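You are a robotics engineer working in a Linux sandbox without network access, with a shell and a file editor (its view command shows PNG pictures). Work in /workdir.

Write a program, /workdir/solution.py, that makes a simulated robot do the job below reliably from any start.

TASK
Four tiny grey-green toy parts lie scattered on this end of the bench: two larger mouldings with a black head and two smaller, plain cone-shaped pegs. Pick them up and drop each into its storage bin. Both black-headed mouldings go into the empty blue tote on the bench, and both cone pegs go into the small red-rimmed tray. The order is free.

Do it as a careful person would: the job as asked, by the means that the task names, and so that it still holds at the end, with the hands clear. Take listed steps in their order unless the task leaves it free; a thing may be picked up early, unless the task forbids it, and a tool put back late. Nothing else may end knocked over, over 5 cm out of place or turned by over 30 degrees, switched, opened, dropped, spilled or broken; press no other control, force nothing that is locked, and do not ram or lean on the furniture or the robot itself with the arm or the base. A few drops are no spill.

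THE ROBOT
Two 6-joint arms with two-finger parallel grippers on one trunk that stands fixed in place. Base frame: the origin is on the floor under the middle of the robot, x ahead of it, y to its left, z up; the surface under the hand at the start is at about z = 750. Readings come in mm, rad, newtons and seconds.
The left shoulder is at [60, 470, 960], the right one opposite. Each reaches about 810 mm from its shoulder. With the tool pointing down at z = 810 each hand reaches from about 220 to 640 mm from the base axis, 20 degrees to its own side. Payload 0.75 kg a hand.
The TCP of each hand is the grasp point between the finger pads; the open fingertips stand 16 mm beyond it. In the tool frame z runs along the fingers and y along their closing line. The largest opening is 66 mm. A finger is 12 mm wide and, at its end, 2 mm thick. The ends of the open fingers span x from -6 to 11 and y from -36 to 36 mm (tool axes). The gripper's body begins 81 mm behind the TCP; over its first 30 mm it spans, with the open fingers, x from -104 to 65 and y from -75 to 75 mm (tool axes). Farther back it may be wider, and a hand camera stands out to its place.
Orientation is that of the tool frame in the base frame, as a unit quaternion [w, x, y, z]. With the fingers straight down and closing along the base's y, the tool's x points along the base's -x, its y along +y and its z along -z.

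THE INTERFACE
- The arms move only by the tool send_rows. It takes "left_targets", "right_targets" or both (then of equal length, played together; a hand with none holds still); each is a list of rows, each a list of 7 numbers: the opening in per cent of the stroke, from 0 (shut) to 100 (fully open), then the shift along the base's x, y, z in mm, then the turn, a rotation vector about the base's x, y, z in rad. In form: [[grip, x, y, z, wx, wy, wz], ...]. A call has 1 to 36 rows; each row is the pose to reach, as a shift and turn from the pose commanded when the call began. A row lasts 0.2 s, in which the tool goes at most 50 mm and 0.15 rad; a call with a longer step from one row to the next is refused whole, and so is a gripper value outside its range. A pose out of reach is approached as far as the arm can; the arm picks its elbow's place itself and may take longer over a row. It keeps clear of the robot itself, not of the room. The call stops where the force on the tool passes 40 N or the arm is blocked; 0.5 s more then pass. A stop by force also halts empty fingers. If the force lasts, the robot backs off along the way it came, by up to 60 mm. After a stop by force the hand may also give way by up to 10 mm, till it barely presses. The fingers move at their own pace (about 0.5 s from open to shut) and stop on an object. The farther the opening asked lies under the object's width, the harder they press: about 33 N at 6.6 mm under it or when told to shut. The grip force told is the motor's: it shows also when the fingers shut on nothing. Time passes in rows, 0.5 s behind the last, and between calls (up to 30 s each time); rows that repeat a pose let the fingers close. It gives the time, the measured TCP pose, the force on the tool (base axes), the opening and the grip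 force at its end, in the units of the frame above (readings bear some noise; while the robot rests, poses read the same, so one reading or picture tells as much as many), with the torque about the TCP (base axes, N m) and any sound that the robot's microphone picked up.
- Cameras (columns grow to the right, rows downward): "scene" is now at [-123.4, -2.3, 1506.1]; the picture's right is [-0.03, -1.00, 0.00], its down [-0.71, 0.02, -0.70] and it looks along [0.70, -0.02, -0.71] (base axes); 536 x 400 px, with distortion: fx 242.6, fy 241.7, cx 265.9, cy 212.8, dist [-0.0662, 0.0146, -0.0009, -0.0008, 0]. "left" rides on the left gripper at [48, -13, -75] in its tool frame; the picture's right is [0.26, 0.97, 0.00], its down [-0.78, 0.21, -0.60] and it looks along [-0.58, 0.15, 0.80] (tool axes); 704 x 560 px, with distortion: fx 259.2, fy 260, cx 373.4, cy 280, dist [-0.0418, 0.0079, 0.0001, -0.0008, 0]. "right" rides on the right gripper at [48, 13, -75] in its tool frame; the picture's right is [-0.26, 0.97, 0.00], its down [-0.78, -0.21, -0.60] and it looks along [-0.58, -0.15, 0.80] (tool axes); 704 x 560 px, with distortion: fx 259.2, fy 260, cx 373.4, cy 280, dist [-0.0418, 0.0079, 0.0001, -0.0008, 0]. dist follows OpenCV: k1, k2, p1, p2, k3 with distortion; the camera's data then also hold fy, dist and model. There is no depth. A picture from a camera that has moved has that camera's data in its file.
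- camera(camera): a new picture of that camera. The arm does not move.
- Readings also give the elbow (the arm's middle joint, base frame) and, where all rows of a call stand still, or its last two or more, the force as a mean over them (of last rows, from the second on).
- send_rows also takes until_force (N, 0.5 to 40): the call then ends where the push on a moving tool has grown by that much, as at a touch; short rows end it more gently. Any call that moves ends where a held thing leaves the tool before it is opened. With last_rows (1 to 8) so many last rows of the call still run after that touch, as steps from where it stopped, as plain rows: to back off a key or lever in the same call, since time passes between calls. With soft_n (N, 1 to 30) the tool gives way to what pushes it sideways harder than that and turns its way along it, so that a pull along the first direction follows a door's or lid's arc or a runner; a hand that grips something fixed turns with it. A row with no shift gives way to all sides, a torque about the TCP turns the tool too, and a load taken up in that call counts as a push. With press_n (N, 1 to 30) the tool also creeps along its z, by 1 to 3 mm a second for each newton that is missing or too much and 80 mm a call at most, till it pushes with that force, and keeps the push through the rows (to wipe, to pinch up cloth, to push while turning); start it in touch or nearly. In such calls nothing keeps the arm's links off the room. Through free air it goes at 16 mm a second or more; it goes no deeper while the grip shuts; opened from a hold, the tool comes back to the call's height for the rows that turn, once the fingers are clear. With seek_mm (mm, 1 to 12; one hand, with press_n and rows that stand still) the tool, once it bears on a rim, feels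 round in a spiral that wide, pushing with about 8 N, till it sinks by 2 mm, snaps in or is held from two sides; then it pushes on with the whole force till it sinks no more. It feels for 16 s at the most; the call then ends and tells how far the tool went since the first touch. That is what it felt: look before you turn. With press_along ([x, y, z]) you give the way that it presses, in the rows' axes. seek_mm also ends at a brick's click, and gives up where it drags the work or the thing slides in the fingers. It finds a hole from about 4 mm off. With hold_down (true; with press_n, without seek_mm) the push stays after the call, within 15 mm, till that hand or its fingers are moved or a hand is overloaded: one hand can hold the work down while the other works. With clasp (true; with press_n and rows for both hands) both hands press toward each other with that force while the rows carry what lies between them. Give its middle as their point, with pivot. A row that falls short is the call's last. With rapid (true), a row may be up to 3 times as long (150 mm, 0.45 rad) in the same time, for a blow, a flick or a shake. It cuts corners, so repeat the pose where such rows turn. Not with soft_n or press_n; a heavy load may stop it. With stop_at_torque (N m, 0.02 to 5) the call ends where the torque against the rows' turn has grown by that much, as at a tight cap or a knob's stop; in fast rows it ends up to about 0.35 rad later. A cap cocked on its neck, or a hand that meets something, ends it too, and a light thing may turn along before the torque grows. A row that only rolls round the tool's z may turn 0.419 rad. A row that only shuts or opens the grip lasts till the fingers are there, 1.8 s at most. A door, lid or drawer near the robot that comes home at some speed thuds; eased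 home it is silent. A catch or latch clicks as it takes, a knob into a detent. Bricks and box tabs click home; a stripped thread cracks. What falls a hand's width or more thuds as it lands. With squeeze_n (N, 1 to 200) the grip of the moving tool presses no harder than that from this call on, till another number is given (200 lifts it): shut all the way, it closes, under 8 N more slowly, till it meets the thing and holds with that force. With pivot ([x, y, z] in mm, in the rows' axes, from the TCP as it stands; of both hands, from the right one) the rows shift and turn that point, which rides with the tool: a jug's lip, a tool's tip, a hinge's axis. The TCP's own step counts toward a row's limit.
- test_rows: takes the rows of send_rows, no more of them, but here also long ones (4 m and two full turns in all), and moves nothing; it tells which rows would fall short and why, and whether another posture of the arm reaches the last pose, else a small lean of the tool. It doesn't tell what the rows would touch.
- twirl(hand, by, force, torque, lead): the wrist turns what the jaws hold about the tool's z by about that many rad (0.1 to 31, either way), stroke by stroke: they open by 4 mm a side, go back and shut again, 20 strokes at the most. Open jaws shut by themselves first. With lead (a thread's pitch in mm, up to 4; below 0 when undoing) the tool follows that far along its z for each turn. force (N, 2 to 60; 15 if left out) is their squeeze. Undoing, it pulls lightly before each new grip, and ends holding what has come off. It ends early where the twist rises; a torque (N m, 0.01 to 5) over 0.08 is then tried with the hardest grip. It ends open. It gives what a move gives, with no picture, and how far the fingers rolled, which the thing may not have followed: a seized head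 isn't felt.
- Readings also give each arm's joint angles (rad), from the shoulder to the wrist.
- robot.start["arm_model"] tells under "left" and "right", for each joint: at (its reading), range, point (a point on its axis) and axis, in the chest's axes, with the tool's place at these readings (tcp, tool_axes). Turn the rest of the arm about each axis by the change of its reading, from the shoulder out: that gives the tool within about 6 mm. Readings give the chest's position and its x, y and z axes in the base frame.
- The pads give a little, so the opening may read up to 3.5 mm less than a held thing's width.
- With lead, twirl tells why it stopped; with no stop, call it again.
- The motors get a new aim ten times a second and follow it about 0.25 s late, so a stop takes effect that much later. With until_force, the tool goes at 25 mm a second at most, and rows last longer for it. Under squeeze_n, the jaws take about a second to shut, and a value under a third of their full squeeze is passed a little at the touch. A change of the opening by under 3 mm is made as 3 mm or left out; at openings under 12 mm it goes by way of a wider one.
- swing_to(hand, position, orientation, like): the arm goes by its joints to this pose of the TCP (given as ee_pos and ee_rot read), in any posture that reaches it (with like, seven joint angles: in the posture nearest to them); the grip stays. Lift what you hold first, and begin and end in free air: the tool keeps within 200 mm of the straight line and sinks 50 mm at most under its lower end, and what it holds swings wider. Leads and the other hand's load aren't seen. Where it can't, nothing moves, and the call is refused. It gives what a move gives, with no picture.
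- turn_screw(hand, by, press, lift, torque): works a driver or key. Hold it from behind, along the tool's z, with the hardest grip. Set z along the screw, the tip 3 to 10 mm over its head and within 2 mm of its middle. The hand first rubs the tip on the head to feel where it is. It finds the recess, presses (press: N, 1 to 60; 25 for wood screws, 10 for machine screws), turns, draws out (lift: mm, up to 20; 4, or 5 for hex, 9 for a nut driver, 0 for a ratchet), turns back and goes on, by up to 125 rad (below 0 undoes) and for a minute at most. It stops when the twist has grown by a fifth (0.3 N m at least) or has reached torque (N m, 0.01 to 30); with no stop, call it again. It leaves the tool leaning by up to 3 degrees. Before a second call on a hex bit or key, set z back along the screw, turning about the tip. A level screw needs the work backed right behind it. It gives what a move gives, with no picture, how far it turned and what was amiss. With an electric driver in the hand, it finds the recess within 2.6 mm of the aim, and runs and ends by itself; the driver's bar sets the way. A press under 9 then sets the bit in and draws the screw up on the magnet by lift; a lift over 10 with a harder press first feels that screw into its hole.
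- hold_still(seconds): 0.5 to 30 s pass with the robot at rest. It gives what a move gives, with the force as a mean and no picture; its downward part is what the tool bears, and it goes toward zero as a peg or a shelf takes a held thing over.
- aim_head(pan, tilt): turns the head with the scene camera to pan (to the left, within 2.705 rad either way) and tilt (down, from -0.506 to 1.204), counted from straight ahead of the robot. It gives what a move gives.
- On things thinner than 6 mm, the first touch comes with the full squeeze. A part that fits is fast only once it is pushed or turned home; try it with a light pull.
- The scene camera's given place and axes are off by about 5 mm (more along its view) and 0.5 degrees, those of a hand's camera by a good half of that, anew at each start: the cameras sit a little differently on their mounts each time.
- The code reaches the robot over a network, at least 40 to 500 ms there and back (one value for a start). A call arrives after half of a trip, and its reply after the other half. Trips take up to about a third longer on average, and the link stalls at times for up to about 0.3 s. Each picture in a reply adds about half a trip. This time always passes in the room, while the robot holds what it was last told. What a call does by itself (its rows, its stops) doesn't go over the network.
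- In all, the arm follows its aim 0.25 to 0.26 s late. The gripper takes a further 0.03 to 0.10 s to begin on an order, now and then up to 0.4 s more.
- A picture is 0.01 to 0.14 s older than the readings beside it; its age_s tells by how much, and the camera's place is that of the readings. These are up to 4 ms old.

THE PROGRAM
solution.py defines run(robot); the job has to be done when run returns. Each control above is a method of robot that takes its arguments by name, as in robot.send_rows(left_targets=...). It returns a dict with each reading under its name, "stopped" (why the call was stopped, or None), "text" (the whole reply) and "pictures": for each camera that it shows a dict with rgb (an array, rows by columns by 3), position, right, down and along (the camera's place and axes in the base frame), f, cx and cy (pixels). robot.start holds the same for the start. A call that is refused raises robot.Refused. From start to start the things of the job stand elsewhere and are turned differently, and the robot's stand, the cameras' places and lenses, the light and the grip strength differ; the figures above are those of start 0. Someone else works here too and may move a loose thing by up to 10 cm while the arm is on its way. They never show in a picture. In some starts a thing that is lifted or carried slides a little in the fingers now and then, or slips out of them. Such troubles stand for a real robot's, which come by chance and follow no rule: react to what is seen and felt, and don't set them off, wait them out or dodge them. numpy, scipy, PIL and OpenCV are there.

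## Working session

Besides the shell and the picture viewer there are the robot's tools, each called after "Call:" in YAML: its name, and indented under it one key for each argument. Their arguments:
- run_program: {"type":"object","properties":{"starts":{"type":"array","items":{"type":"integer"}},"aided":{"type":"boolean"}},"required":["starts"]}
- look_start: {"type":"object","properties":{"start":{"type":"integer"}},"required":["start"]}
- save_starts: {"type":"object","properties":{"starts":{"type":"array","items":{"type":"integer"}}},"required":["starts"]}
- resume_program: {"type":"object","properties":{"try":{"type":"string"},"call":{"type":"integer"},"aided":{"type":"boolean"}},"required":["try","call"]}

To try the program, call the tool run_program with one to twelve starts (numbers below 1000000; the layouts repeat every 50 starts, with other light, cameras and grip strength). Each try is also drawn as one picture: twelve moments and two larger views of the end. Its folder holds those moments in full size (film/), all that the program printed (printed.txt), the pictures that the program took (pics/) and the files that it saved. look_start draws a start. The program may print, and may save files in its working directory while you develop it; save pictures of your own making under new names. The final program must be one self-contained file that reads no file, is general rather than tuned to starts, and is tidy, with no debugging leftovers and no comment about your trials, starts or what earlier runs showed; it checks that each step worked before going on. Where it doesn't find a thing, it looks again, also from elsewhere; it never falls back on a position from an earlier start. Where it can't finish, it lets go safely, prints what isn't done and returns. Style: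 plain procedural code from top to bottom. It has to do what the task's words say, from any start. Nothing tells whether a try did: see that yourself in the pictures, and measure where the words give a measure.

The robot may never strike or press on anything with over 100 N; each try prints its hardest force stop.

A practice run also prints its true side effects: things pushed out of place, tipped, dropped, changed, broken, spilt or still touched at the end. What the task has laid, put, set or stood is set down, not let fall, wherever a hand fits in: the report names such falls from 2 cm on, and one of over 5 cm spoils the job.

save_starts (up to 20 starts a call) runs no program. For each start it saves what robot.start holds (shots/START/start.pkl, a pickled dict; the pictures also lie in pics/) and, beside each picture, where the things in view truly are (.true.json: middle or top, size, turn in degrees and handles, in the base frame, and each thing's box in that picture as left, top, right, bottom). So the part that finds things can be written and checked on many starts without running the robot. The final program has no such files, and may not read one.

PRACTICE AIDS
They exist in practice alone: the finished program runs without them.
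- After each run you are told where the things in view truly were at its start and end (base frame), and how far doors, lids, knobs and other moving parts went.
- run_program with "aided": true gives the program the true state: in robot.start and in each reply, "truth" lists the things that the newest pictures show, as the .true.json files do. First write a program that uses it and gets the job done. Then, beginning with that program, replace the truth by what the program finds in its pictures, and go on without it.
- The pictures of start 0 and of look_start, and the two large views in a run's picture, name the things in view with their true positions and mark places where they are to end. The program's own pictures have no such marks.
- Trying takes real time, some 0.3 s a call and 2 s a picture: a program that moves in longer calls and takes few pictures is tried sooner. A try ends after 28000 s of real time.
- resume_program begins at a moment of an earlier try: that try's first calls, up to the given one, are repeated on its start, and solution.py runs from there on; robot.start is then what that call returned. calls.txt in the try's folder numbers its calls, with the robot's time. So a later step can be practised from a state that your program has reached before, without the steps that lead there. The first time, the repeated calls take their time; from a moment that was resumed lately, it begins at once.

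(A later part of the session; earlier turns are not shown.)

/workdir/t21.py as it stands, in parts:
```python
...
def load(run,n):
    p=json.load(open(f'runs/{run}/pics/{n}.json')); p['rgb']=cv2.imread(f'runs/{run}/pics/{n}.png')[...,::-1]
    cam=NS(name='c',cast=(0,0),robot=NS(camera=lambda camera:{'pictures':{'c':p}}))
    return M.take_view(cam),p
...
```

```bash
cd /workdir; sed -n 760,1040p solution.py
```

```text
def stored(job, part):
    return in_bin(job.bins[part.kind], part.xy)


# ---------------------------------------------------------------- moving one part

def follow_bins(job, view):
    """Refits the bins to a hand's picture, after the head's camera has shown whether one was moved far."""
    overview = take_view(job.head)
    for box in job.bins.values():
        old = box.pose
        fit_bin(box, [overview], 1)
        if distance(box.pose[:2], old[:2]) < 35:
            box.pose = old
        fit_bin(box, [view])


def sight_part(job, part, view, within, least_score=FAIR_SCORE):
    """The sighting nearest to the part's place that is not of another part; None if there is none."""
    others = [p.xy for p in job.parts if p is not part]
    sightings = [s for s in find_parts(view, least_score) if distance(s.xy, part.xy) < within
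                 and all(distance(s.xy, xy) > min(20, distance(s.xy, part.xy)) for xy in others)]
    return min(sightings, key=lambda s: distance(s.xy, part.xy), default=None)


def choose_arm(job, part):
    """The arm that best grips the part and reaches its bin; else one that can pass it to the other."""
    choices = []
    for arm in job.arms:
        grip = first_in_reach(arm, grips(job, arm, part))
        if grip:
            end = first_in_reach(arm, bin_releases(job, arm, part))
            choices.append((grip.cost + (end.cost if end else 24), arm))
    if not choices:
        raise Setback("neither hand gets to it")
    return min(choices, key=lambda choice: choice[0])[1]


def choose_grip(job, arm, part):
    grip = first_in_reach(arm, grips(job, arm, part))
    if grip is None:
        raise Setback(f"the {arm.name} hand has no clear way to it")
    return grip


def choose_release(job, arm, part):
    """A place in the part's bin or, where this arm does not reach that, on the mat for the other arm."""
    end = first_in_reach(arm, bin_releases(job, arm, part)) or first_in_reach(arm, handover_releases(job, arm, part))
    if end is None:
        raise Setback(f"the {arm.name} hand has no clear way to its bin")
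    return end


def note_failure(job, arm, part):
    job.failures.append((arm.name, part.xy, tip_pose(arm)[1]))


def line_up(job, arm, part):
    """Hovers over the part until a new picture bears the chosen grip out."""
    grip = choose_grip(job, arm, part)
    for tries_left in (2, 1, 0):
        travel(job, arm, drawn_back(grip.tip, grip.axes, 95), grip.axes)
        view = look(arm)
        follow_bins(job, view)
        sighting = sight_part(job, part, view, 130)
        if sighting is None:
            raise Setback("it is no longer where it was")
        part.xy, part.fits = sighting.xy, sighting.fits
        if sighting.score > 0.93 and abs(sighting.moulding_lead) > 0.06:
            part.kind = "moulding" if sighting.moulding_lead > 0 else "peg"
        better = choose_grip(job, arm, part)
        same_turn = angle_between(grip.axes, better.axes) < 0.3
        if distance(better.tip, grip.tip) < 20 and (same_turn or not tries_left):
            return (better if same_turn else grip), sighting
        grip = better
    raise Setback("it does not lie still")


def touch_down(arm, xy, axes):
    """Sinks in small steps, steering only while the fingertips are free, till they touch; then takes the weight off."""
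    free, sinking = max(push_down(arm), 5), True
    for _ in range(25):
        z = tip_pose(arm)[0][2]
        if sinking:
            move(arm, np.r_[xy, z - 2], axes)
        else:
            nudge(arm, -2)
        sinking = z - tip_pose(arm)[0][2] > 0.8
        if not sinking and push_down(arm) > free + 3:
            break
        if z < MAT_Z - 10:
            raise Setback("the fingers find no bench")
    for _ in range(10):
        nudge(arm, 1.5)
        if push_down(arm) < free - 3.5:
            break


def hover_z(pose, height):
    """The height for the middle of the fingertips at which their lowest corner is this far above the pose."""
    corners = np.vstack([finger_points(GRIP_OPENING, side, TIP[2:]) for side in (-1, 1)]) - TIP
    return pose.tip[2] + height - (corners @ pose.axes[2]).min()


def lower_onto(job, arm, part):
    """Brings the open fingers down round the part; gives the grip if the part then lies right between them."""
    grip, sighting = line_up(job, arm, part)
    if stored(job, part):
        raise Setback("it already lies in its bin")
    aim = grip.tip[:2] - part.xy
    track = [sighting]
    arm.tracks.append(track)
    for height, within in ((60, 12), (32, 7), (15, 5)):
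        move(arm, drawn_back(np.r_[part.xy + aim, hover_z(grip, 9)], grip.axes, height - 9), grip.axes, 12)
        sighting = sight_part(job, part, look(arm), within, FAINT_SCORE)
        if sighting is None:
            return None
        if sighting.score > CLEAR_SCORE:
            track.append(sighting)
            calibrate_joints(arm)
            part.xy, part.fits = spot_of(arm, sighting), sighting.fits
    touch_down(arm, part.xy + aim, grip.axes)
    sighting = sight_part(job, part, look(arm), 6, FAINT_SCORE)
    if sighting and sighting.score > CLEAR_SCORE:
        part.xy, part.fits = sighting.xy, sighting.fits
    tip, axes = tip_pose(arm)
    across, along, _ = axes.T @ np.r_[part.xy + aim - tip[:2], 0]
    return grip if sighting and abs(across) < 3 and abs(along) < 4.5 and tip[2] < hover_z(grip, 9) else None


def holding(arm):
    met = grip_width(arm) > arm.opening + 1.3 or arm.reading[arm.name + "_finger_force"] > 0.5
    return arm.squeeze == HOLD_N and met and grip_width(arm) < 20


def check_held(arm):
    if not holding(arm):
        raise Setback("it is not in the fingers")


def close_on(arm, fit):
    """Closes gently to just under the part's width, so that a part that slips is not wedged and shot out.

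    The lower finger of a tipped hand leaves the bench as it closes, so such a hand touches down again on the way.
    """
    tip, axes = tip_pose(arm)
    twist = abs((np.degrees(np.arctan2(axes[1, 1], axes[0, 1])) - fit.heading + 90) % 180 - 90)
    width = np.interp(twist, fit.shape.twists, fit.shape.widths)
    if fit.shape.dip:
        set_opening(arm, width + 7)
        touch_down(arm, tip[:2], axes)
    set_opening(arm, width - OVERLAP, HOLD_N)
    for _ in range(5):
        if grip_width(arm) > width + 1.5:
            nudge(arm, 1.5)
    if fit.shape.kind == "moulding" and grip_width(arm) < arm.opening + 1:
        set_opening(arm, EDGE_WIDTH - OVERLAP, HOLD_N)


def rise(arm, height):
    here, now = tip_pose(arm)
    move(arm, drawn_back(here, now, height), now, 6)


def pick_up(job, arm, part):
    """Grips and lifts the part. After a miss the hand rises before it opens: a finger may be resting on the part."""
    arm.opening = GRIP_OPENING
    for _ in range(6):
        arm.last_grip = lower_onto(job, arm, part)
        if arm.last_grip:
            close_on(arm, best_fit(part.fits, part.kind))
            rise(arm, 18)
            if holding(arm):
                return
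            set_opening(arm, GRIP_OPENING)
        else:
            note_failure(job, arm, part)
    raise Setback("the fingers get no hold of it")


def set_down(arm, pose):
    """From above the pose: lowers the part till the fingertips are just clear of it, and opens them."""
    for height, step in ((30, 10), (14, 8), (RELEASE_GAP, 4)):
        move(arm, np.r_[pose.tip[:2], hover_z(pose, height)], pose.axes, step)
    set_opening(arm, GRIP_OPENING)


def carry_low(job, arm, part, goal):
    """Takes the part toward the goal just above the bench while the way is clear, so that it cannot fall far."""
    here, now = tip_pose(arm)
    start = drawn_back(here, now, CARRY_Z - here[2])
    tips, axes = np.linspace(start, np.r_[goal, CARRY_Z], 40), np.array([now] * 40)
    roomy = room_for(job, tips, axes, [p for p in job.parts if p is not part]) > 25
    way = tips[np.logical_and.accumulate(roomy & (stretch(arm, tips, axes) < -10) & (wrist_bend(arm, tips, axes) > 12))]
    if len(way) and distance(way[-1], start) > 30:
        reach(arm, start, now, 6)
        move(arm, way[-1], now, 15)


def put_down(job, arm, part):
    """Carries the part over its bin, checks that the bin is still there, sets the part down and looks where it lies."""
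    box, part.in_transit = job.bins[part.kind], True
    carry_low(job, arm, part, choose_release(job, arm, part).tip[:2])
    for _ in range(5):
        end = choose_release(job, arm, part)
        bound_for_bin = in_bin(box, end.tip[:2])
        travel(job, arm, np.r_[end.tip[:2], (box.rim if bound_for_bin else MAT_Z) + 40], end.axes)
        check_held(arm)
        follow_bins(job, look(arm))
        if in_bin(box, end.tip[:2]) == bound_for_bin and room_for(job, end.tip, end.axes) > min(end.room, 16) - 5:
            break
    else:
        raise Setback("its bin does not stand still")
    set_down(arm, end)
    part.xy = end.tip[:2]
    reach(arm, end.tip + [0, 0, 100], end.axes, 12)
    sighting = sight_part(job, part, look(arm), 60)
    if sighting is None:
        raise Setback("it is not seen where it was let go")
    part.xy, part.fits, part.in_transit = sighting.xy, sighting.fits, False


def let_go_safely(job, arm):
    """After a setback: sets what the hand still holds back where it was taken from, and opens."""
    try:
        if holding(arm):
            travel(job, arm, arm.last_grip.tip + [0, 0, 45], arm.last_grip.axes)
            set_down(arm, arm.last_grip)
    finally:
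        set_opening(arm, GRIP_OPENING)


def put_away(job, part):
    """Takes the part to its bin, by way of the other arm if need be."""
    for _ in range(2):
        park_both(job)
        arm = choose_arm(job, part)
        try:
            pick_up(job, arm, part)
            put_down(job, arm, part)
        except (Setback, job.robot.Refused):
            note_failure(job, arm, part)
            let_go_safely(job, arm)
            raise
        if stored(job, part):
            return


# ---------------------------------------------------------------- the job

def attempt(job, what, step, *arguments):
    try:
        step(*arguments)
        return True
    except (Setback, job.robot.Refused) as setback:
        print(f"{what}: {setback}")
        return False


def run(robot):
    job = SimpleNamespace(robot=robot, arms=[new_arm(robot, "left", 1), new_arm(robot, "right", -1)], bins=new_bins(),
                          head=SimpleNamespace(robot=robot, name="scene", cast=(0, 0)), parts=[], failures=[])
    wide, fruitless = False, 0
    for rounds_left in reversed(range(ROUNDS)):
        if not attempt(job, "Taking stock", take_stock, job, wide):
            continue
        loose = [part for part in job.parts if not stored(job, part)]
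        wide = len(job.parts) < 2 * EACH_KIND and not loose
        fruitless += wide
        if not rounds_left or fruitless > 2 or not (loose or wide):
            break
        for part in sorted(loose, key=lambda part: -part.xy[1]):
            attempt(job, f"Putting a {part.kind} away", put_away, job, part)
            if part.in_transit:  # it may lie anywhere now, so take stock before going on
                break
    for arm in job.arms:
        attempt(job, f"Clearing the {arm.name} hand", park, arm)
    for kind, box in job.bins.items():
        count = sum(part.kind == kind and stored(job, part) for part in job.parts)
        print(f"{'Done' if count >= EACH_KIND else 'Not done'}: {count} of {EACH_KIND} {kind}s seen in the {box.name}.")
```

```bash
cd /workdir; ls runs | tail -12; ls runs/037_start200 | head; cat runs/037_start200/printed.txt | head -60; cat brief.py | head -40; cat rec.py
```

```text
034_start211
035_start200
035_start204
035_start219
035_start222
035_start234
035_start239
036_start200
037_start200
037_start222
037_start250
037_start272
calls.txt
film
film.png
log.pkl
pics
printed.txt
solution.py
trace.txt
Done: 2 of 2 mouldings seen in the tote.
Done: 2 of 2 pegs seen in the tray.
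import sys,re
for run in sys.argv[1:]:
    print('==',run); line=''; last=''
    for l in open(run+'/trace.txt'):
        w=l.split(); 
        if len(w)<2: continue
        k=w[1]
        if k=='blob':
            m=re.findall(r'[mps] (-?\d\.\d\d)',l); last=max(m) if (last=='' or w[0]!=lastn) else max(last,max(m)); lastn=w[0]
        elif k=='FETCH':
            if line: print(line)
            line='%s %s %s'%(w[0],w[2][0],w[-1][0].upper())
        elif k=='grip':
            e=re.findall(r'\[([^\]]*)\]',l); p=e[0].split(); a=e[1].split(); line+=' | (%.0f,%.0f) y%.0f l%.0f'%(float(p[0]),float(p[1]),float(a[0]),-float(a[1]))
        elif k=='between': line+=' b%s(%s) %s,%s z%s'%(w[2][0],last,w[3],w[4],w[6])
        elif k=='shut': line+=' shut %s/%s'%(w[2],w[4])
        elif k=='eased': line+=' e'+w[2]
        elif k=='risen': line+=' r'+w[2]
        elif k=='end': line+=' END'
        elif k=='release': e=re.findall(r'\[([^\]]*)\]',l)[0].split(); line+=' rel z%.0f w%s'%(float(e[2]),w[-2])
        elif k=='PART':
            if 'PART'+w[0] not in line:
                if line: print(line)
                line='PART'+w[0]
            e=re.findall(r'\[([^\]]*)\]',l)[0].split(); line+=' %s(%.0f,%.0f)%s%s'%(w[2][0],float(e[0]),float(e[1]),w[w.index('lead')+1],'*' if 'stored' in l else '')
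        elif k=='!!' and 'Done' not in l: line+=' !!'+' '.join(w[2:])[:70]
        elif 'sound' in l.lower() or 'Traceback' in l or 'Error' in l: line+=' '+l.strip()[:90]
    print(line)


import pickle as _pickle, traceback as _tb, builtins as _b, time as _time
np.set_printoptions(precision=1, suppress=True, linewidth=200)
_inner = run


class _Rec:
    def __init__(s, robot):
        s._r = robot; s.start = robot.start; s.Refused = robot.Refused; s.log = [("start", {}, robot.start)]
    def __getattr__(s, n):
        f = getattr(s._r, n)
        def g(**k):
            if len(s.log) > 900: raise RuntimeError('cap')
            r = f(**k)
            q = {a: b for a, b in r.items() if a != "text" or n == "test_rows"}
            q["pictures"] = {c: {**p, "rgb": cv2.imencode(".png", np.ascontiguousarray(p["rgb"]))[1]} for c, p in r.get("pictures", {}).items()}
            s.log.append((n, k, q))
            if r.get("stopped"): dbg("   [stopped: %s]" % r["stopped"])
            if n == "test_rows" and "would fall" in r["text"]: dbg("   [test: %s]" % r["text"][:200])
            if "sound" in r.get("text", "").lower(): dbg("   [%s]" % [l for l in r["text"].split("\n") if "sound" in l.lower()])
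            return r
        return g


def run(robot):
    rec = _Rec(robot)
    out = open("trace.txt", "w")
    def p(*a):
        _b.print("%3d" % (len(rec.log) - 1), *a, file=out); out.flush()
    def pr(*a):
        p("!!", *a); _b.print(*a)
    globals()["dbg"] = p; globals()["print"] = pr
    try:
        _inner(rec)
    except Exception:
        p(_tb.format_exc()); _b.print(_tb.format_exc())
    finally:
        p("cpu %.0f" % _time.process_time())
        _pickle.dump(rec.log, open("log.pkl", "wb"))
```

```bash
cd /workdir; python3 brief.py runs/037_start200; cat runs/037_start200/trace.txt | grep -v blob | cut -c1-190 | head -120; cat t21.py | head -30
```

```text
== runs/037_start200
PART21 p(329,190)-0.08 p(310,263)-0.08 m(384,-116)0.10 m(417,101)0.11
25 p L | (310,264) y-8 l-1 bT(0.98) 0.7,0.3 z755.3 shut 13.0/13.3 r13.0 END rel z764 w13.0
79 p L | (328,191) y-96 l1 bT(0.99) -0.8,2.4 z755.5 shut 13.0/13.3 r13.0 END rel z764 w13.0
140 m R | (422,102) y26 l36 bT(0.98) 3.1,-2.7 z757.7 | (420,99) y22 l36 bT(0.97) 0.6,-1.2 z757.5 shut 12.0/13.8 e12.1 r12.1 END rel z773 w12.0
226 m R | (386,-120) y-40 l30 bT(0.91) -0.3,-1.1 z756.8 shut 17.1/12.6 e13.2 r12.3 END rel z762 w12.3
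PART295 p(509,295)-0.18* p(502,216)-0.16* m(540,-152)0.14* m(493,-147)0.17*
  3    bin tote [522.8 -70.1   0.4] from [502.3 -66.3   0. ] wrong 0.00 n 3265
  3    bin tray [504.3 220.3  -0.1] from [457.9 235.2   0. ] wrong 0.00 n 118
 11 mount left [ 4.3  1.1 -5.6] [-0.1  0.4  0.1 -0.4]
 11 joints left [ 0.   0.2  0.2 -1.6  0.3  1.2] 4 0.15
 11 joints left [-0.   0.1  0.1 -4.3  0.3 -0.5] 5 0.09
 11 joints left [-0.   0.1  0.1 -4.3  0.3 -0.5] 5 0.09
 11    bin tote [536.9 -66.5   0.8] from [522.8 -70.1   0.4] wrong 0.00 n 4662
 11    bin tray [503.6 226.    0.9] from [504.3 220.3  -0.1] wrong 0.00 n 642
 21 mount right [ 2.4 -1.6 -4.8] [-0.2 -0.7  0.1  0.6]
 21 joints right [-0.  -0.2 -0.1 -0.5  0.9  0.9] 2 0.23
 21 joints right [-0.   0.   0.  -1.2  0.9  1.9] 5 0.16
 21 joints right [-0.   0.   0.  -1.2  0.9  1.9] 5 0.16
 21    bin tote [524.7 -79.7   0. ] from [536.9 -66.5   0.8] wrong 0.00 n 10124
 21    bin tray [501.1 216.9   0.8] from [503.6 226.    0.9] wrong 0.02 n 168
 21 PART peg [328.8 190.3] 4 lead -0.08 
 21 PART peg [310.2 263.3] 76 lead -0.08 
 21 PART moulding [ 384.4 -116. ] 310 lead 0.10 
 21 PART moulding [417.3 100.7] 352 lead 0.11 
 25    arm left grip 0.0 end 3.8
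 25 FETCH peg [310.2 263.3] left
 30    bin tote [526.3 -73.8   0.2] from [524.7 -79.7   0. ] wrong 0.00 n 3264
 30    bin tray [503.5 216.7   0.5] from [501.1 216.9   0.8] wrong 0.00 n 86
 30    bin tray [500.1 216.9   0.9] from [501.1 216.9   0.8] wrong 0.00 n 123
 31 grip [310.5 263.7 753. ] [-8.   0.9 -6.2] cost 0.0 room 43
 33 joints left [-0.   0.1  0.1 -4.3  0.3 -0.5] 7 0.08
 35 joints left [ 0.   0.1  0.1 -4.4  0.3 -0.5] 8 0.08
 37 joints left [-0.   0.1  0.1 -4.5  0.3 -0.4] 9 0.08
 38    step [ -4.6   0.7 766.3] 5.44
 39    step [ -1.2   1.3 763.6] 5.45
 40    step [  0.3   0.4 762. ] 5.38
 41    step [  0.9  -1.2 760.5] 5.89
 42    step [  1.9  -1.4 760.4] 5.75
 43    step [  2.2  -1.5 757.3] 6.31
 44    step [  0.9  -0.6 755.3] 6.54
 45    step [  1.2  -0.7 755.2] 14.87
 48    touch [  1.1  -0.4 755.3] 2.51
 49 between True 0.7 0.3 z 755.3
 51    step [  0.1   0.1 755.1] 4.28
 52    step [  0.5  -0.4 754.9] 10.13
 55    touch [  0.5  -0.2 755. ] -0.62
 56 shut 13.0 want 13.3 0.01 twist 10
 57 risen 13.0 764.5916272136301
 60 low [309.2 271.7 777. ] [397.4 242.5 777. ] [402.2 245.6 783.9]
 61 end [500.2 208.6 756. ] [-11.9   0.    0. ] cost 3.8 room 20
 67    bin tote [526.4 -73.2   0.2] from [524.7 -79.7   0. ] wrong 0.00 n 3281
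 67    bin tote [534.6 -70.8  -1.1] from [524.7 -79.7   0. ] wrong 0.00 n 3694
 67    bin tray [503.2 217.4   0.8] from [500.1 216.9   0.9] wrong 0.00 n 145
 67    bin tray [505.1 226.9   2. ] from [500.1 216.9   0.9] wrong 0.00 n 979
 70 release [499.5 207.1 763.5] aim 764.0 13.0 5.21
 79    arm left grip 0.3 end 4.3
 79 FETCH peg [328.8 190.3] left
 83    bin tote [527.9 -71.6  -0.5] from [534.6 -70.8  -1.1] wrong 0.00 n 3263
 83    bin tote [534.  -57.9  -1. ] from [534.6 -70.8  -1.1] wrong 0.03 n 77
 83    bin tray [505.4 221.7   1.8] from [505.1 226.9   2. ] wrong 0.00 n 62
 83    bin tray [503.3 230.8   2.1] from [505.1 226.9   2. ] wrong 0.00 n 556
 84 grip [328.2 191.3 753. ] [-96.   -0.9  -6.2] cost 0.0 room 34
 86 joints left [-0.   0.1  0.1 -4.5  0.3 -0.4] 11 0.08
 88 joints left [ 0.   0.1  0.1 -4.6  0.2 -0.4] 12 0.1
 90 joints left [-0.   0.1  0.  -4.6  0.2 -0.4] 13 0.11
 91    step [  0.4  -0.1 767.9] 5.73
 92    step [  0.6   0.3 765.9] 5.17
 93    step [  0.1   0.1 764.4] 5.43
 94    step [ -0.4  -0.6 761.9] 5.35
 95    step [ -0.7  -0.2 760.2] 5.28
 96    step [ -1.3  -0.1 757.7] 5.12
 97    step [ -1.5   1.2 755.5] 6.65
 98    step [ -1.1   1.  755.2] 11.29
104    touch [ -2.2   1.  755.5] 0.0
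105 between True -0.8 2.4 z 755.5
107    step [  1.3   0.3 756.2] 2.1
108    step [  2.1  -0.2 756.3] 4.33
109    step [  2.4  -0.5 755.3] 5.23
110    step [  2.7  -0.9 754.9] 8.35
114    touch [  1.9  -0.3 755.1] -1.18
115 shut 13.0 want 13.3 -0.05 twist 10
116 risen 13.0 763.4356617778049
119 low [327.5 197.1 777. ] [394.5 226.  777. ] [394.9 225.9 786.9]
120 end [501.8 272.2 756. ] [-10.4   0.    0. ] cost 4.3 room 20
126    bin tote [527.8 -69.   -0.4] from [534.  -57.9  -1. ] wrong 0.00 n 3271
126    bin tote [534.6 -66.8  -0.5] from [534.  -57.9  -1. ] wrong 0.00 n 1497
126    bin tray [504.2 220.9   1.8] from [503.3 230.8   2.1] wrong 0.01 n 148
126    bin tray [507.1 227.2   2.4] from [503.3 230.8   2.1] wrong 0.00 n 1025
129 release [500.2 270.2 764.1] aim 764.0 13.0 4.61
138    arm left grip 1.7 end 21.8
140    arm right grip 14.9 end 8.0
140 FETCH moulding [417.3 100.7] right
144    bin tote [548.3 -75.4  -0.9] from [534.6 -66.8  -0.5] wrong 0.14 n 2632
144    bin tote [527.9 -73.9  -0.5] from [534.6 -66.8  -0.5] wrong 0.01 n 4206
144    bin tray [505.1 220.4   2.1] from [507.1 227.2   2.4] wrong 0.00 n 140
144    bin tray [497.  216.1   1.5] from [507.1 227.2   2.4] wrong 0.03 n 289
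145 grip [422.1 101.5 753. ] [ 26. -36.   0.] cost 39.8 room 2
147 joints right [-0.   0.   0.1 -1.2  1.   1.9] 7 0.13
149 joints right [-0.   0.   0.1 -1.2  1.1  2. ] 8 0.12
151 joints right [-0.   0.1  0.1 -1.2  1.1  2. ] 9 0.12
152    step [ -0.3   2.6 768.3] 4.65
153    step [  1.3   0.9 766.5] 3.97
154    step [  0.6  -1.3 762.4] 2.65
155    step [  1.   -1.  762.5] 4.93
156    step [  0.9  -0.5 761.8] 5.36
157    step [  0.5  -1.6 757.8] 5.63
158    step [  1.3   2.3 757.8] 4.99
159    step [  1.7   2.9 757.6] 5.82
160    step [  1.7   2.9 757.5] 7.49
161    step [  1.8   3.4 757.5] 8.12
162    step [  1.9   4.  757.6] 7.94
163    step [  1.8   4.1 757.5] 11.54
170    touch [  1.8   3.8 757.7] 1.06
171 between True 3.1 -2.7 z 757.7
179    bin tote [550.9 -75.   -1.2] from [527.9 -73.9  -0.5] wrong 0.13 n 2655
179    bin tote [527.1 -76.4  -0.4] from [527.9 -73.9  -0.5] wrong 0.01 n 4083
179    bin tray [502.2 215.3   1.1] from [497.  216.1   1.5] wrong 0.00 n 112
179    bin tray [496.3 209.8   0.3] from [497.  216.1   1.5] wrong 0.05 n 382
180 grip [420.2  98.7 753. ] [ 22. -36.   0.] cost 21.6 room 5
182 joints right [-0.   0.1  0.1 -1.2  1.1  2. ] 11 0.11
184 joints right [-0.   0.1  0.1 -1.2  1.1  2. ] 12 0.11
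186 joints right [ 0.   0.1  0.1 -1.2  1.2  2. ] 13 0.1
187    step [ -1.    0.1 769. ] 4.28
188    step [  0.6   0.5 766.5] 4.93
189    step [  1.2   2.2 766.3] 3.41
190    step [  1.3   1.7 764.9] 4.04
import json,numpy as np,cv2,sys,main as M
from types import SimpleNamespace as NS
np.set_printoptions(precision=1,suppress=True,linewidth=200)
M.dbg=lambda *a:print(*a)
def load(run,n):
    p=json.load(open(f'runs/{run}/pics/{n}.json')); p['rgb']=cv2.imread(f'runs/{run}/pics/{n}.png')[...,::-1]
    cam=NS(name='c',cast=(0,0),robot=NS(camera=lambda camera:{'pictures':{'c':p}}))
    return M.take_view(cam),p
if __name__=='__main__':
    T=[]
    for n in ('220','272','294','296','299','338','341'):
        v,p=load('035_start200',n+'_right'); print(n,v.place)
        S=[s for s in M.find_parts(v,0.4) if s.xy[0]>540]
        for s in S[:1]:
            pa=M.part_patch(v,s.xy); rgb=np.dstack(M.top_views(v,[p['rgb'][...,c] for c in (2,1,0)],s.xy))
            T.append(cv2.resize(np.vstack([rgb,np.dstack([pa/0.22*255]*3)]).astype(np.uint8),None,fx=2,fy=2))
    cv2.imwrite('v.png',np.hstack(T))
```

View /workdir/runs/037_start200/film.png

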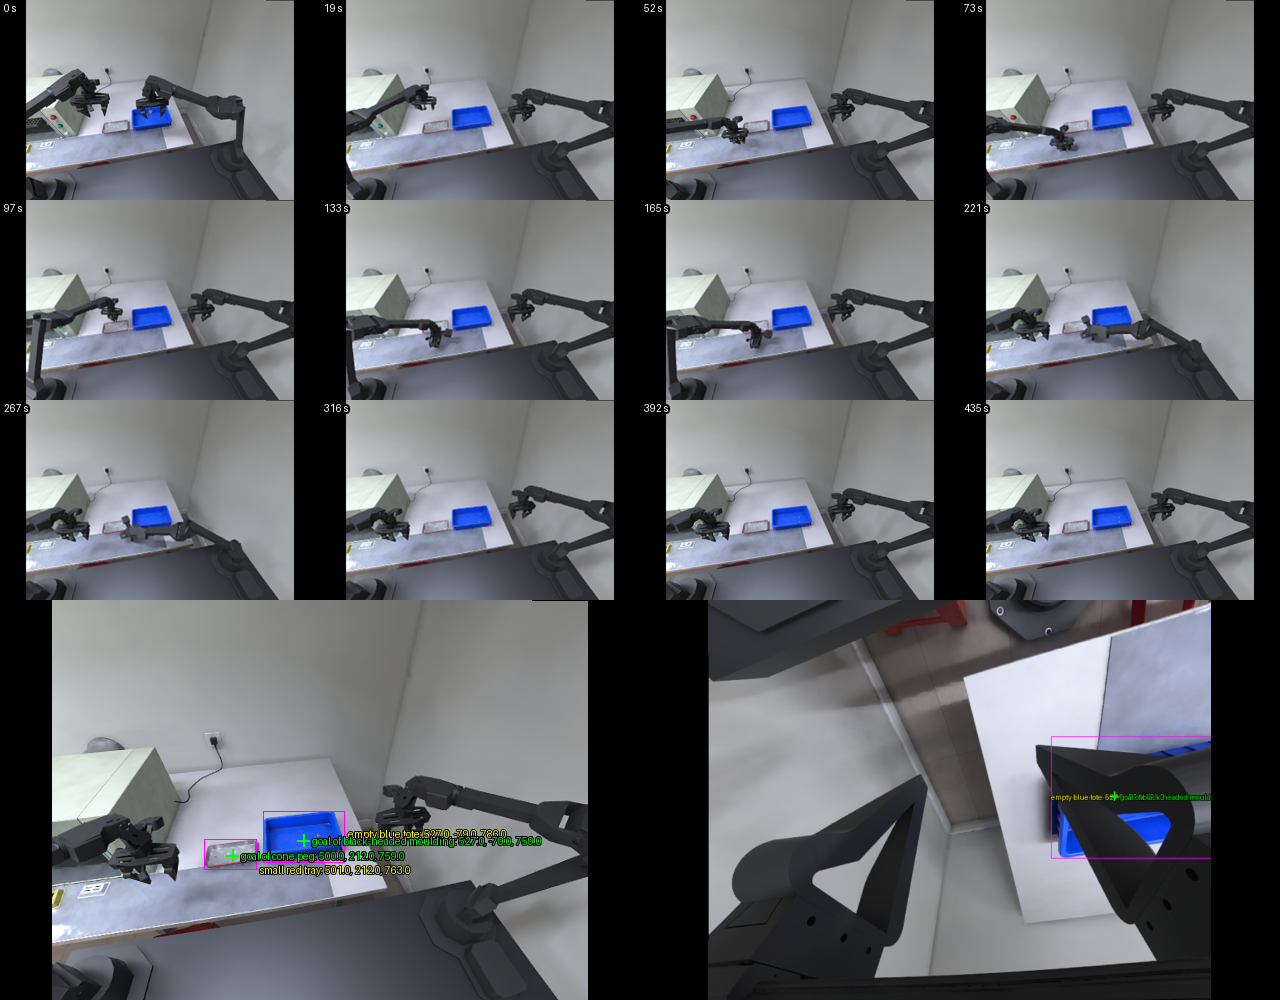

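Call:
run_program:
  starts: [40,41,42,43,44,45,46,47,48,49]

```text
start 40: the program ran to its end; ended at 386 s after 286 calls; force stops 0; side effects: none; picture: runs/038_start40/film.png
truly, at the start (base frame, mm): black-headed moulding middle [272.0, -17.0, 757.0], turned -166.0 degrees; empty blue tote middle [526.0, -79.0, 786.0], turned -90.0 degrees; black-headed moulding middle [364.0, -47.0, 757.0], turned -102.0 degrees; cone peg middle [323.0, 180.0, 755.0], turned -90.0 degrees; small red tray middle [501.0, 212.0, 763.0], turned -90.0 degrees; cone peg middle [308.0, 254.0, 755.0], turned -20.0 degrees; red stop button of the right fume booth middle [458.0, 548.0, 985.0], slid to -0.0 (shut 0.0, open 4.0); green start button of the right fume booth middle [458.0, 554.0, 898.0], slid to -0.0 (shut 0.0, open 4.0); fan speed knob of the right fume booth middle [455.0, 548.0, 820.0], turned to 0.0 degrees (shut 0.0, open 120.0)
truly, at the end (base frame, mm): empty blue tote middle [526.0, -79.0, 786.0], turned -90.0 degrees; black-headed moulding middle [569.0, -89.0, 759.0], turned 167.0 degrees; cone peg middle [514.0, 277.0, 757.0], turned 14.0 degrees; small red tray middle [501.0, 212.0, 763.0], turned -90.0 degrees; cone peg middle [495.0, 192.0, 758.0], turned -15.0 degrees; fan speed knob of the right fume booth middle [455.0, 548.0, 820.0], turned to 0.0 degrees (shut 0.0, open 120.0)
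truly, parts that move: red stop button of the right fume booth slides from 0 (shut) to 4 (open) mm: -0 at the start, -0 to -0 on the way, -0 at the end; green start button of the right fume booth slides from 0 (shut) to 4 (open) mm: -0 at the start, -0 to -0 on the way, -0 at the end; fan speed knob of the right fume booth turns from 0 (shut) to 120 (open) degrees: 0 at the start, 0 to 0 on the way, 0 at the end
Done: 2 of 2 mouldings seen in the tote.
Done: 2 of 2 pegs seen in the tray.

start 41: the program ran to its end; ended at 382 s after 261 calls; force stops 0; side effects: none; picture: runs/038_start41/film.png
truly, at the start (base frame, mm): black-headed moulding middle [338.0, 67.0, 757.0], turned 35.0 degrees; empty blue tote middle [526.0, -79.0, 786.0], turned -90.0 degrees; black-headed moulding middle [345.0, -106.0, 757.0], turned -26.0 degrees; cone peg middle [323.0, 180.0, 755.0], turned -90.0 degrees; small red tray middle [501.0, 212.0, 763.0], turned -90.0 degrees; cone peg middle [308.0, 254.0, 755.0], turned -20.0 degrees; red stop button of the right fume booth middle [458.0, 548.0, 985.0], slid to -0.0 (shut 0.0, open 4.0); green start button of the right fume booth middle [458.0, 554.0, 898.0], slid to -0.0 (shut 0.0, open 4.0); fan speed knob of the right fume booth middle [455.0, 548.0, 820.0], turned to 0.0 degrees (shut 0.0, open 120.0)
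truly, at the end (base frame, mm): empty blue tote middle [526.0, -79.0, 786.0], turned -90.0 degrees; black-headed moulding middle [523.0, -93.0, 759.0], turned 68.0 degrees; cone peg middle [493.0, 191.0, 758.0], turned 21.0 degrees; small red tray middle [501.0, 212.0, 763.0], turned -90.0 degrees; cone peg middle [506.0, 220.0, 758.0], turned 16.0 degrees; fan speed knob of the right fume booth middle [455.0, 548.0, 820.0], turned to 0.0 degrees (shut 0.0, open 120.0)
truly, parts that move: red stop button of the right fume booth slides from 0 (shut) to 4 (open) mm: -0 at the start, -0 to -0 on the way, -0 at the end; green start button of the right fume booth slides from 0 (shut) to 4 (open) mm: -0 at the start, -0 to -0 on the way, -0 at the end; fan speed knob of the right fume booth turns from 0 (shut) to 120 (open) degrees: 0 at the start, 0 to 0 on the way, 0 at the end
Done: 2 of 2 mouldings seen in the tote.
Done: 2 of 2 pegs seen in the tray.

start 42: the program ran to its end; ended at 352 s after 265 calls; force stops 0; side effects: none; picture: runs/038_start42/film.png
truly, at the start (base frame, mm): black-headed moulding middle [254.0, 104.0, 757.0], turned -105.0 degrees; empty blue tote middle [476.0, -79.0, 786.0], turned -90.0 degrees; black-headed moulding middle [305.0, -122.0, 757.0], turned 168.0 degrees; cone peg middle [273.0, 180.0, 755.0], turned -90.0 degrees; small red tray middle [451.0, 212.0, 763.0], turned -90.0 degrees; cone peg middle [258.0, 254.0, 755.0], turned -20.0 degrees; red stop button of the right fume booth middle [408.0, 548.0, 985.0], slid to -0.0 (shut 0.0, open 4.0); green start button of the right fume booth middle [408.0, 554.0, 898.0], slid to -0.0 (shut 0.0, open 4.0); fan speed knob of the right fume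 booth middle [405.0, 548.0, 820.0], turned to 0.0 degrees (shut 0.0, open 120.0)
truly, at the end (base frame, mm): black-headed moulding middle [480.0, -97.0, 759.0], turned -126.0 degrees; empty blue tote middle [474.0, -80.0, 786.0], turned -90.0 degrees; cone peg middle [442.0, 255.0, 758.0], turned -12.0 degrees; small red tray middle [451.0, 212.0, 763.0], turned -90.0 degrees; cone peg middle [449.0, 207.0, 758.0], turned -21.0 degrees; red stop button of the right fume booth middle [408.0, 548.0, 985.0], slid to -0.0 (shut 0.0, open 4.0); green start button of the right fume booth middle [408.0, 554.0, 898.0], slid to -0.0 (shut 0.0, open 4.0); fan speed knob of the right fume booth middle [405.0, 548.0, 820.0], turned to 0.0 degrees (shut 0.0, open 120.0); steel paint mask with 4 windows middle [375.0, 710.0, 759.0], turned -90.0 degrees
truly, parts that move: red stop button of the right fume booth slides from 0 (shut) to 4 (open) mm: -0 at the start, -0 to -0 on the way, -0 at the end; green start button of the right fume booth slides from 0 (shut) to 4 (open) mm: -0 at the start, -0 to -0 on the way, -0 at the end; fan speed knob of the right fume booth turns from 0 (shut) to 120 (open) degrees: 0 at the start, 0 to 0 on the way, 0 at the end
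Done: 2 of 2 mouldings seen in the tote.
Done: 2 of 2 pegs seen in the tray.

start 43: the program ran to its end; ended at 372 s after 258 calls; force stops 0; side effects: none; picture: runs/038_start43/film.png
truly, at the start (base frame, mm): black-headed moulding middle [315.0, -20.0, 757.0], turned -21.0 degrees; empty blue tote middle [576.0, -79.0, 786.0], turned -90.0 degrees; black-headed moulding middle [386.0, -50.0, 757.0], turned -19.0 degrees; cone peg middle [373.0, 180.0, 755.0], turned -90.0 degrees; small red tray middle [551.0, 212.0, 763.0], turned -90.0 degrees; cone peg middle [358.0, 254.0, 755.0], turned -20.0 degrees; red stop button of the right fume booth middle [508.0, 548.0, 985.0], slid to -0.0 (shut 0.0, open 4.0)
truly, at the end (base frame, mm): black-headed moulding middle [615.0, -122.0, 759.0], turned -2.0 degrees; empty blue tote middle [576.0, -79.0, 786.0], turned -90.0 degrees; cone peg middle [576.0, 184.0, 757.0], turned -158.0 degrees; small red tray middle [551.0, 212.0, 763.0], turned -90.0 degrees; cone peg middle [545.0, 230.0, 758.0], turned -2.0 degrees; fan speed knob of the right fume booth middle [505.0, 548.0, 820.0], turned to 0.0 degrees (shut 0.0, open 120.0)
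truly, parts that move: red stop button of the right fume booth slides from 0 (shut) to 4 (open) mm: -0 at the start, -0 to -0 on the way, -0 at the end; green start button of the right fume booth slides from 0 (shut) to 4 (open) mm: -0 at the start, -0 to -0 on the way, -0 at the end; fan speed knob of the right fume booth turns from 0 (shut) to 120 (open) degrees: 0 at the start, 0 to 0 on the way, 0 at the end
Done: 2 of 2 mouldings seen in the tote.
Done: 2 of 2 pegs seen in the tray.

start 44: the program ran to its end; ended at 705 s after 510 calls; force stops 0; side effects: none; picture: runs/038_start44/film.png
truly, at the start (base frame, mm): black-headed moulding middle [381.0, 77.0, 757.0], turned -136.0 degrees; empty blue tote middle [576.0, -29.0, 786.0], turned -90.0 degrees; black-headed moulding middle [335.0, -40.0, 757.0], turned -56.0 degrees; cone peg middle [373.0, 230.0, 755.0], turned -90.0 degrees; small red tray middle [551.0, 262.0, 763.0], turned -90.0 degrees; cone peg middle [358.0, 304.0, 755.0], turned -20.0 degrees; red stop button of the right fume booth middle [508.0, 598.0, 985.0], slid to -0.0 (shut 0.0, open 4.0); green start button of the right fume booth middle [508.0, 604.0, 898.0], slid to -0.0 (shut 0.0, open 4.0); fan speed knob of the right fume booth middle [505.0, 598.0, 820.0], turned to 0.0 degrees (shut 0.0, open 120.0)
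truly, at the end (base frame, mm): empty blue tote middle [576.0, -31.0, 786.0], turned -90.0 degrees; cone peg middle [547.0, 280.0, 758.0], turned -6.0 degrees; small red tray middle [551.0, 262.0, 763.0], turned -90.0 degrees; cone peg middle [514.0, 270.0, 760.0], turned -42.0 degrees; green start button of the right fume booth middle [508.0, 604.0, 898.0], slid to -0.0 (shut 0.0, open 4.0); fan speed knob of the right fume booth middle [505.0, 598.0, 820.0], turned to 0.0 degrees (shut 0.0, open 120.0)
truly, parts that move: red stop button of the right fume booth slides from 0 (shut) to 4 (open) mm: -0 at the start, -0 to -0 on the way, -0 at the end; green start button of the right fume booth slides from 0 (shut) to 4 (open) mm: -0 at the start, -0 to -0 on the way, -0 at the end; fan speed knob of the right fume booth turns from 0 (shut) to 120 (open) degrees: 0 at the start, 0 to 0 on the way, 0 at the end
Putting a peg away: stopped in row 4 (left hand): the held thing left the tool; the commanded pose is now the measured one
Putting a peg away: stopped in row 14 (left hand): the held thing left the tool; the commanded pose is now the measured one
Putting a moulding away: stopped in row 6 (right hand): the held thing left the tool; the commanded pose is now the measured one
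Done: 2 of 2 mouldings seen in the tote.
Done: 2 of 2 pegs seen in the tray.

start 45: the program ran to its end; ended at 433 s after 263 calls; force stops 0; side effects: none; picture: runs/038_start45/film.png
truly, at the start (base frame, mm): black-headed moulding middle [316.0, -39.0, 757.0], turned 179.0 degrees; empty blue tote middle [526.0, -79.0, 786.0], turned -90.0 degrees; black-headed moulding middle [378.0, -47.0, 757.0], turned -108.0 degrees; cone peg middle [323.0, 180.0, 755.0], turned -90.0 degrees; small red tray middle [501.0, 212.0, 763.0], turned -90.0 degrees; cone peg middle [308.0, 254.0, 755.0], turned -20.0 degrees; red stop button of the right fume booth middle [458.0, 548.0, 985.0], slid to -0.0 (shut 0.0, open 4.0); green start button of the right fume booth middle [458.0, 554.0, 898.0], slid to -0.0 (shut 0.0, open 4.0); fan speed knob of the right fume booth middle [455.0, 548.0, 820.0], turned to 0.0 degrees (shut 0.0, open 120.0)
truly, at the end (base frame, mm): black-headed moulding middle [569.0, -68.0, 759.0], turned -178.0 degrees; empty blue tote middle [526.0, -79.0, 786.0], turned -90.0 degrees; cone peg middle [496.0, 174.0, 758.0], turned -13.0 degrees; small red tray middle [501.0, 212.0, 763.0], turned -90.0 degrees; cone peg middle [503.0, 212.0, 758.0], turned -8.0 degrees; fan speed knob of the right fume booth middle [455.0, 548.0, 820.0], turned to 0.0 degrees (shut 0.0, open 120.0)
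truly, parts that move: red stop button of the right fume booth slides from 0 (shut) to 4 (open) mm: -0 at the start, -0 to -0 on the way, -0 at the end; green start button of the right fume booth slides from 0 (shut) to 4 (open) mm: -0 at the start, -0 to -0 on the way, -0 at the end; fan speed knob of the right fume booth turns from 0 (shut) to 120 (open) degrees: 0 at the start, 0 to 0 on the way, 0 at the end
Done: 2 of 2 mouldings seen in the tote.
Done: 2 of 2 pegs seen in the tray.

start 46: the program ran to its end; ended at 355 s after 264 calls; force stops 0; side effects: none; picture: runs/038_start46/film.png
truly, at the start (base frame, mm): black-headed moulding middle [293.0, -61.0, 757.0], turned -88.0 degrees; empty blue tote middle [526.0, -29.0, 786.0], turned -90.0 degrees; black-headed moulding middle [301.0, -20.0, 757.0], turned -64.0 degrees; cone peg middle [323.0, 230.0, 755.0], turned -90.0 degrees; small red tray middle [501.0, 262.0, 763.0], turned -90.0 degrees; cone peg middle [308.0, 304.0, 755.0], turned -20.0 degrees; red stop button of the right fume booth middle [458.0, 598.0, 985.0], slid to -0.0 (shut 0.0, open 4.0); green start button of the right fume booth middle [458.0, 604.0, 898.0], slid to -0.0 (shut 0.0, open 4.0); fan speed knob of the right fume booth middle [455.0, 598.0, 820.0], turned to 0.0 degrees (shut 0.0, open 120.0)
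truly, at the end (base frame, mm): black-headed moulding middle [561.0, -41.0, 759.0], turned -146.0 degrees; empty blue tote middle [526.0, -29.0, 786.0], turned -90.0 degrees; cone peg middle [504.0, 245.0, 758.0], turned -7.0 degrees; small red tray middle [501.0, 262.0, 763.0], turned -90.0 degrees; cone peg middle [499.0, 286.0, 758.0], turned -11.0 degrees; green start button of the right fume booth middle [458.0, 604.0, 898.0], slid to -0.0 (shut 0.0, open 4.0); fan speed knob of the right fume booth middle [455.0, 598.0, 820.0], turned to 0.0 degrees (shut 0.0, open 120.0)
truly, parts that move: red stop button of the right fume booth slides from 0 (shut) to 4 (open) mm: -0 at the start, -0 to -0 on the way, -0 at the end; green start button of the right fume booth slides from 0 (shut) to 4 (open) mm: -0 at the start, -0 to -0 on the way, -0 at the end; fan speed knob of the right fume booth turns from 0 (shut) to 120 (open) degrees: 0 at the start, 0 to 0 on the way, 0 at the end
Done: 2 of 2 mouldings seen in the tote.
Done: 2 of 2 pegs seen in the tray.

start 47: the program ran to its end; ended at 527 s after 391 calls; force stops 0; side effects: none; picture: runs/038_start47/film.png
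truly, at the start (base frame, mm): black-headed moulding middle [385.0, -121.0, 757.0], turned -40.0 degrees; empty blue tote middle [526.0, -79.0, 786.0], turned -90.0 degrees; black-headed moulding middle [282.0, -17.0, 757.0], turned 108.0 degrees; cone peg middle [323.0, 180.0, 755.0], turned -90.0 degrees; small red tray middle [501.0, 212.0, 763.0], turned -90.0 degrees; cone peg middle [308.0, 254.0, 755.0], turned -20.0 degrees; red stop button of the right fume booth middle [458.0, 548.0, 985.0], slid to -0.0 (shut 0.0, open 4.0); green start button of the right fume booth middle [458.0, 554.0, 898.0], slid to -0.0 (shut 0.0, open 4.0); fan speed knob of the right fume booth middle [455.0, 548.0, 820.0], turned to 0.0 degrees (shut 0.0, open 120.0)
truly, at the end (base frame, mm): black-headed moulding middle [580.0, -87.0, 758.0], turned 41.0 degrees; empty blue tote middle [526.0, -79.0, 786.0], turned -90.0 degrees; cone peg middle [492.0, 188.0, 758.0], turned -1.0 degrees; small red tray middle [501.0, 212.0, 763.0], turned -90.0 degrees; cone peg middle [497.0, 213.0, 763.0], turned -18.0 degrees
truly, parts that move: red stop button of the right fume booth slides from 0 (shut) to 4 (open) mm: -0 at the start, -0 to -0 on the way, -0 at the end; green start button of the right fume booth slides from 0 (shut) to 4 (open) mm: -0 at the start, -0 to -0 on the way, -0 at the end; fan speed knob of the right fume booth turns from 0 (shut) to 120 (open) degrees: 0 at the start, 0 to 0 on the way, 0 at the end
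Putting a peg away: stopped in row 4 (left hand): the held thing left the tool; the commanded pose is now the measured one
Putting a moulding away: stopped in row 6 (right hand): the held thing left the tool; the commanded pose is now the measured one
Done: 2 of 2 mouldings seen in the tote.
Done: 2 of 2 pegs seen in the tray.

start 48: the program ran to its end; ended at 516 s after 349 calls; force stops 0; side effects: none; picture: runs/038_start48/film.png
truly, at the start (base frame, mm): black-headed moulding middle [338.0, -36.0, 757.0], turned 145.0 degrees; empty blue tote middle [576.0, -129.0, 786.0], turned -90.0 degrees; black-headed moulding middle [414.0, -154.0, 757.0], turned 110.0 degrees; cone peg middle [373.0, 130.0, 755.0], turned -90.0 degrees; small red tray middle [551.0, 162.0, 763.0], turned -90.0 degrees; cone peg middle [358.0, 204.0, 755.0], turned -20.0 degrees; red stop button of the right fume booth middle [508.0, 498.0, 985.0], slid to -0.0 (shut 0.0, open 4.0); green start button of the right fume booth middle [508.0, 504.0, 898.0], slid to -0.0 (shut 0.0, open 4.0)
truly, at the end (base frame, mm): empty blue tote middle [576.0, -129.0, 786.0], turned -90.0 degrees; cone peg middle [590.0, 223.0, 756.0], turned -124.0 degrees; small red tray middle [551.0, 162.0, 763.0], turned -90.0 degrees; cone peg middle [568.0, 196.0, 757.0], turned 52.0 degrees; steel paint mask with 4 windows middle [475.0, 660.0, 759.0], turned -90.0 degrees
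truly, parts that move: red stop button of the right fume booth slides from 0 (shut) to 4 (open) mm: -0 at the start, -0 to -0 on the way, -0 at the end; green start button of the right fume booth slides from 0 (shut) to 4 (open) mm: -0 at the start, -0 to -0 on the way, -0 at the end; fan speed knob of the right fume booth turns from 0 (shut) to 120 (open) degrees: 0 at the start, 0 to 0 on the way, 0 at the end
Putting a peg away: it is not seen where it was let go
Done: 2 of 2 mouldings seen in the tote.
Done: 2 of 2 pegs seen in the tray.

start 49: the program ran to its end; ended at 651 s after 414 calls; force stops 0; side effects: none; picture: runs/038_start49/film.png
truly, at the start (base frame, mm): black-headed moulding middle [355.0, 8.0, 757.0], turned -168.0 degrees; empty blue tote middle [576.0, -129.0, 786.0], turned -90.0 degrees; black-headed moulding middle [393.0, -38.0, 757.0], turned -108.0 degrees; cone peg middle [373.0, 130.0, 755.0], turned -90.0 degrees; small red tray middle [551.0, 162.0, 763.0], turned -90.0 degrees; cone peg middle [358.0, 204.0, 755.0], turned -20.0 degrees; red stop button of the right fume booth middle [508.0, 498.0, 985.0], slid to -0.0 (shut 0.0, open 4.0); green start button of the right fume booth middle [508.0, 504.0, 898.0], slid to -0.0 (shut 0.0, open 4.0); fan speed knob of the right fume booth middle [505.0, 498.0, 820.0], turned to 0.0 degrees (shut 0.0, open 120.0)
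truly, at the end (base frame, mm): black-headed moulding middle [633.0, -168.0, 758.0], turned -179.0 degrees; empty blue tote middle [576.0, -129.0, 786.0], turned -90.0 degrees; cone peg middle [561.0, 181.0, 758.0], turned -31.0 degrees; small red tray middle [551.0, 162.0, 763.0], turned -90.0 degrees; cone peg middle [594.0, 217.0, 756.0], turned -30.0 degrees; fan speed knob of the right fume booth middle [505.0, 498.0, 820.0], turned to 0.0 degrees (shut 0.0, open 120.0); steel paint mask with 4 windows middle [475.0, 660.0, 759.0], turned -90.0 degrees
truly, parts that move: red stop button of the right fume booth slides from 0 (shut) to 4 (open) mm: -0 at the start, -0 to -0 on the way, -0 at the end; green start button of the right fume booth slides from 0 (shut) to 4 (open) mm: -0 at the start, -0 to -0 on the way, -0 at the end; fan speed knob of the right fume booth turns from 0 (shut) to 120 (open) degrees: 0 at the start, 0 to 0 on the way, 0 at the end
Putting a peg away: it is not seen where it was let go
Putting a peg away: neither hand gets to it
Putting a peg away: neither hand gets to it
Putting a peg away: neither hand gets to it
Putting a peg away: neither hand gets to it
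Putting a peg away: neither hand gets to it
Putting a peg away: neither hand gets to it
Done: 2 of 2 mouldings seen in the tote.
Done: 2 of 2 pegs seen in the tray.
```

```bash
cd /workdir; cat > endpics.py <<'E'
import sys,glob,json,numpy as np,cv2,re
import main as M
from t21 import load
def tile(run,hand,idx):
    fs=sorted(glob.glob(f'runs/{run}/pics/*_{hand}.png'))
    return fs[idx]
rows=[]
for run in sys.argv[2:]:
    T=[]
    for hand in ('left','right'):
        fs=sorted(glob.glob(f'runs/{run}/pics/*_{hand}.png'))
        # the last picture taken from above the bin
        f=[f for f in fs if json.load(open(f[:-4]+'.json'))['position'][2]>950][-1]
        fs2=[g for g in fs[-10:]]
        f=fs[-1]
        im=cv2.imread(f)[60:460,130:630].copy()
        cv2.putText(im,run[-7:]+' '+f.split('/')[-1],(5,18),0,0.6,(0,255,255),2)
        T.append(im)
    rows.append(np.hstack(T))
if len(rows)%2: rows.append(rows[0]*0)
cv2.imwrite(sys.argv[1],np.vstack([np.hstack(rows[i:i+2]) for i in range(0,len(rows),2)]))
E
python3 endpics.py e1.png 038_start40 038_start41 038_start42 038_start43 038_start44 038_start45; python3 endpics.py e2.png 038_start46 038_start47 038_start48 038_start49; ls runs/038_start49/pics | grep png | tail -50 | tr '\n' ' '
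```

```text
320_left.png 325_right.png 327_right.png 329_right.png 332_right.png 335_scene.png 337_left.png 339_left.png 342_left.png 345_left.png 349_right.png 351_right.png 353_right.png 356_right.png 359_scene.png 361_left.png 363_left.png 366_left.png 369_left.png 372_right.png 375_right.png 377_right.png 380_right.png 383_scene.png 385_left.png 387_left.png 390_left.png 393_left.png 396_right.png 398_right.png 401_right.png 404_right.png 407_scene.png 409_left.png 411_left.png 414_left.png 417_left.png 420_right.png 422_right.png 425_right.png 429_right.png 432_scene.png 434_left.png 436_left.png 439_left.png 442_left.png 445_right.png 447_right.png 449_right.png 454_right.png 
```

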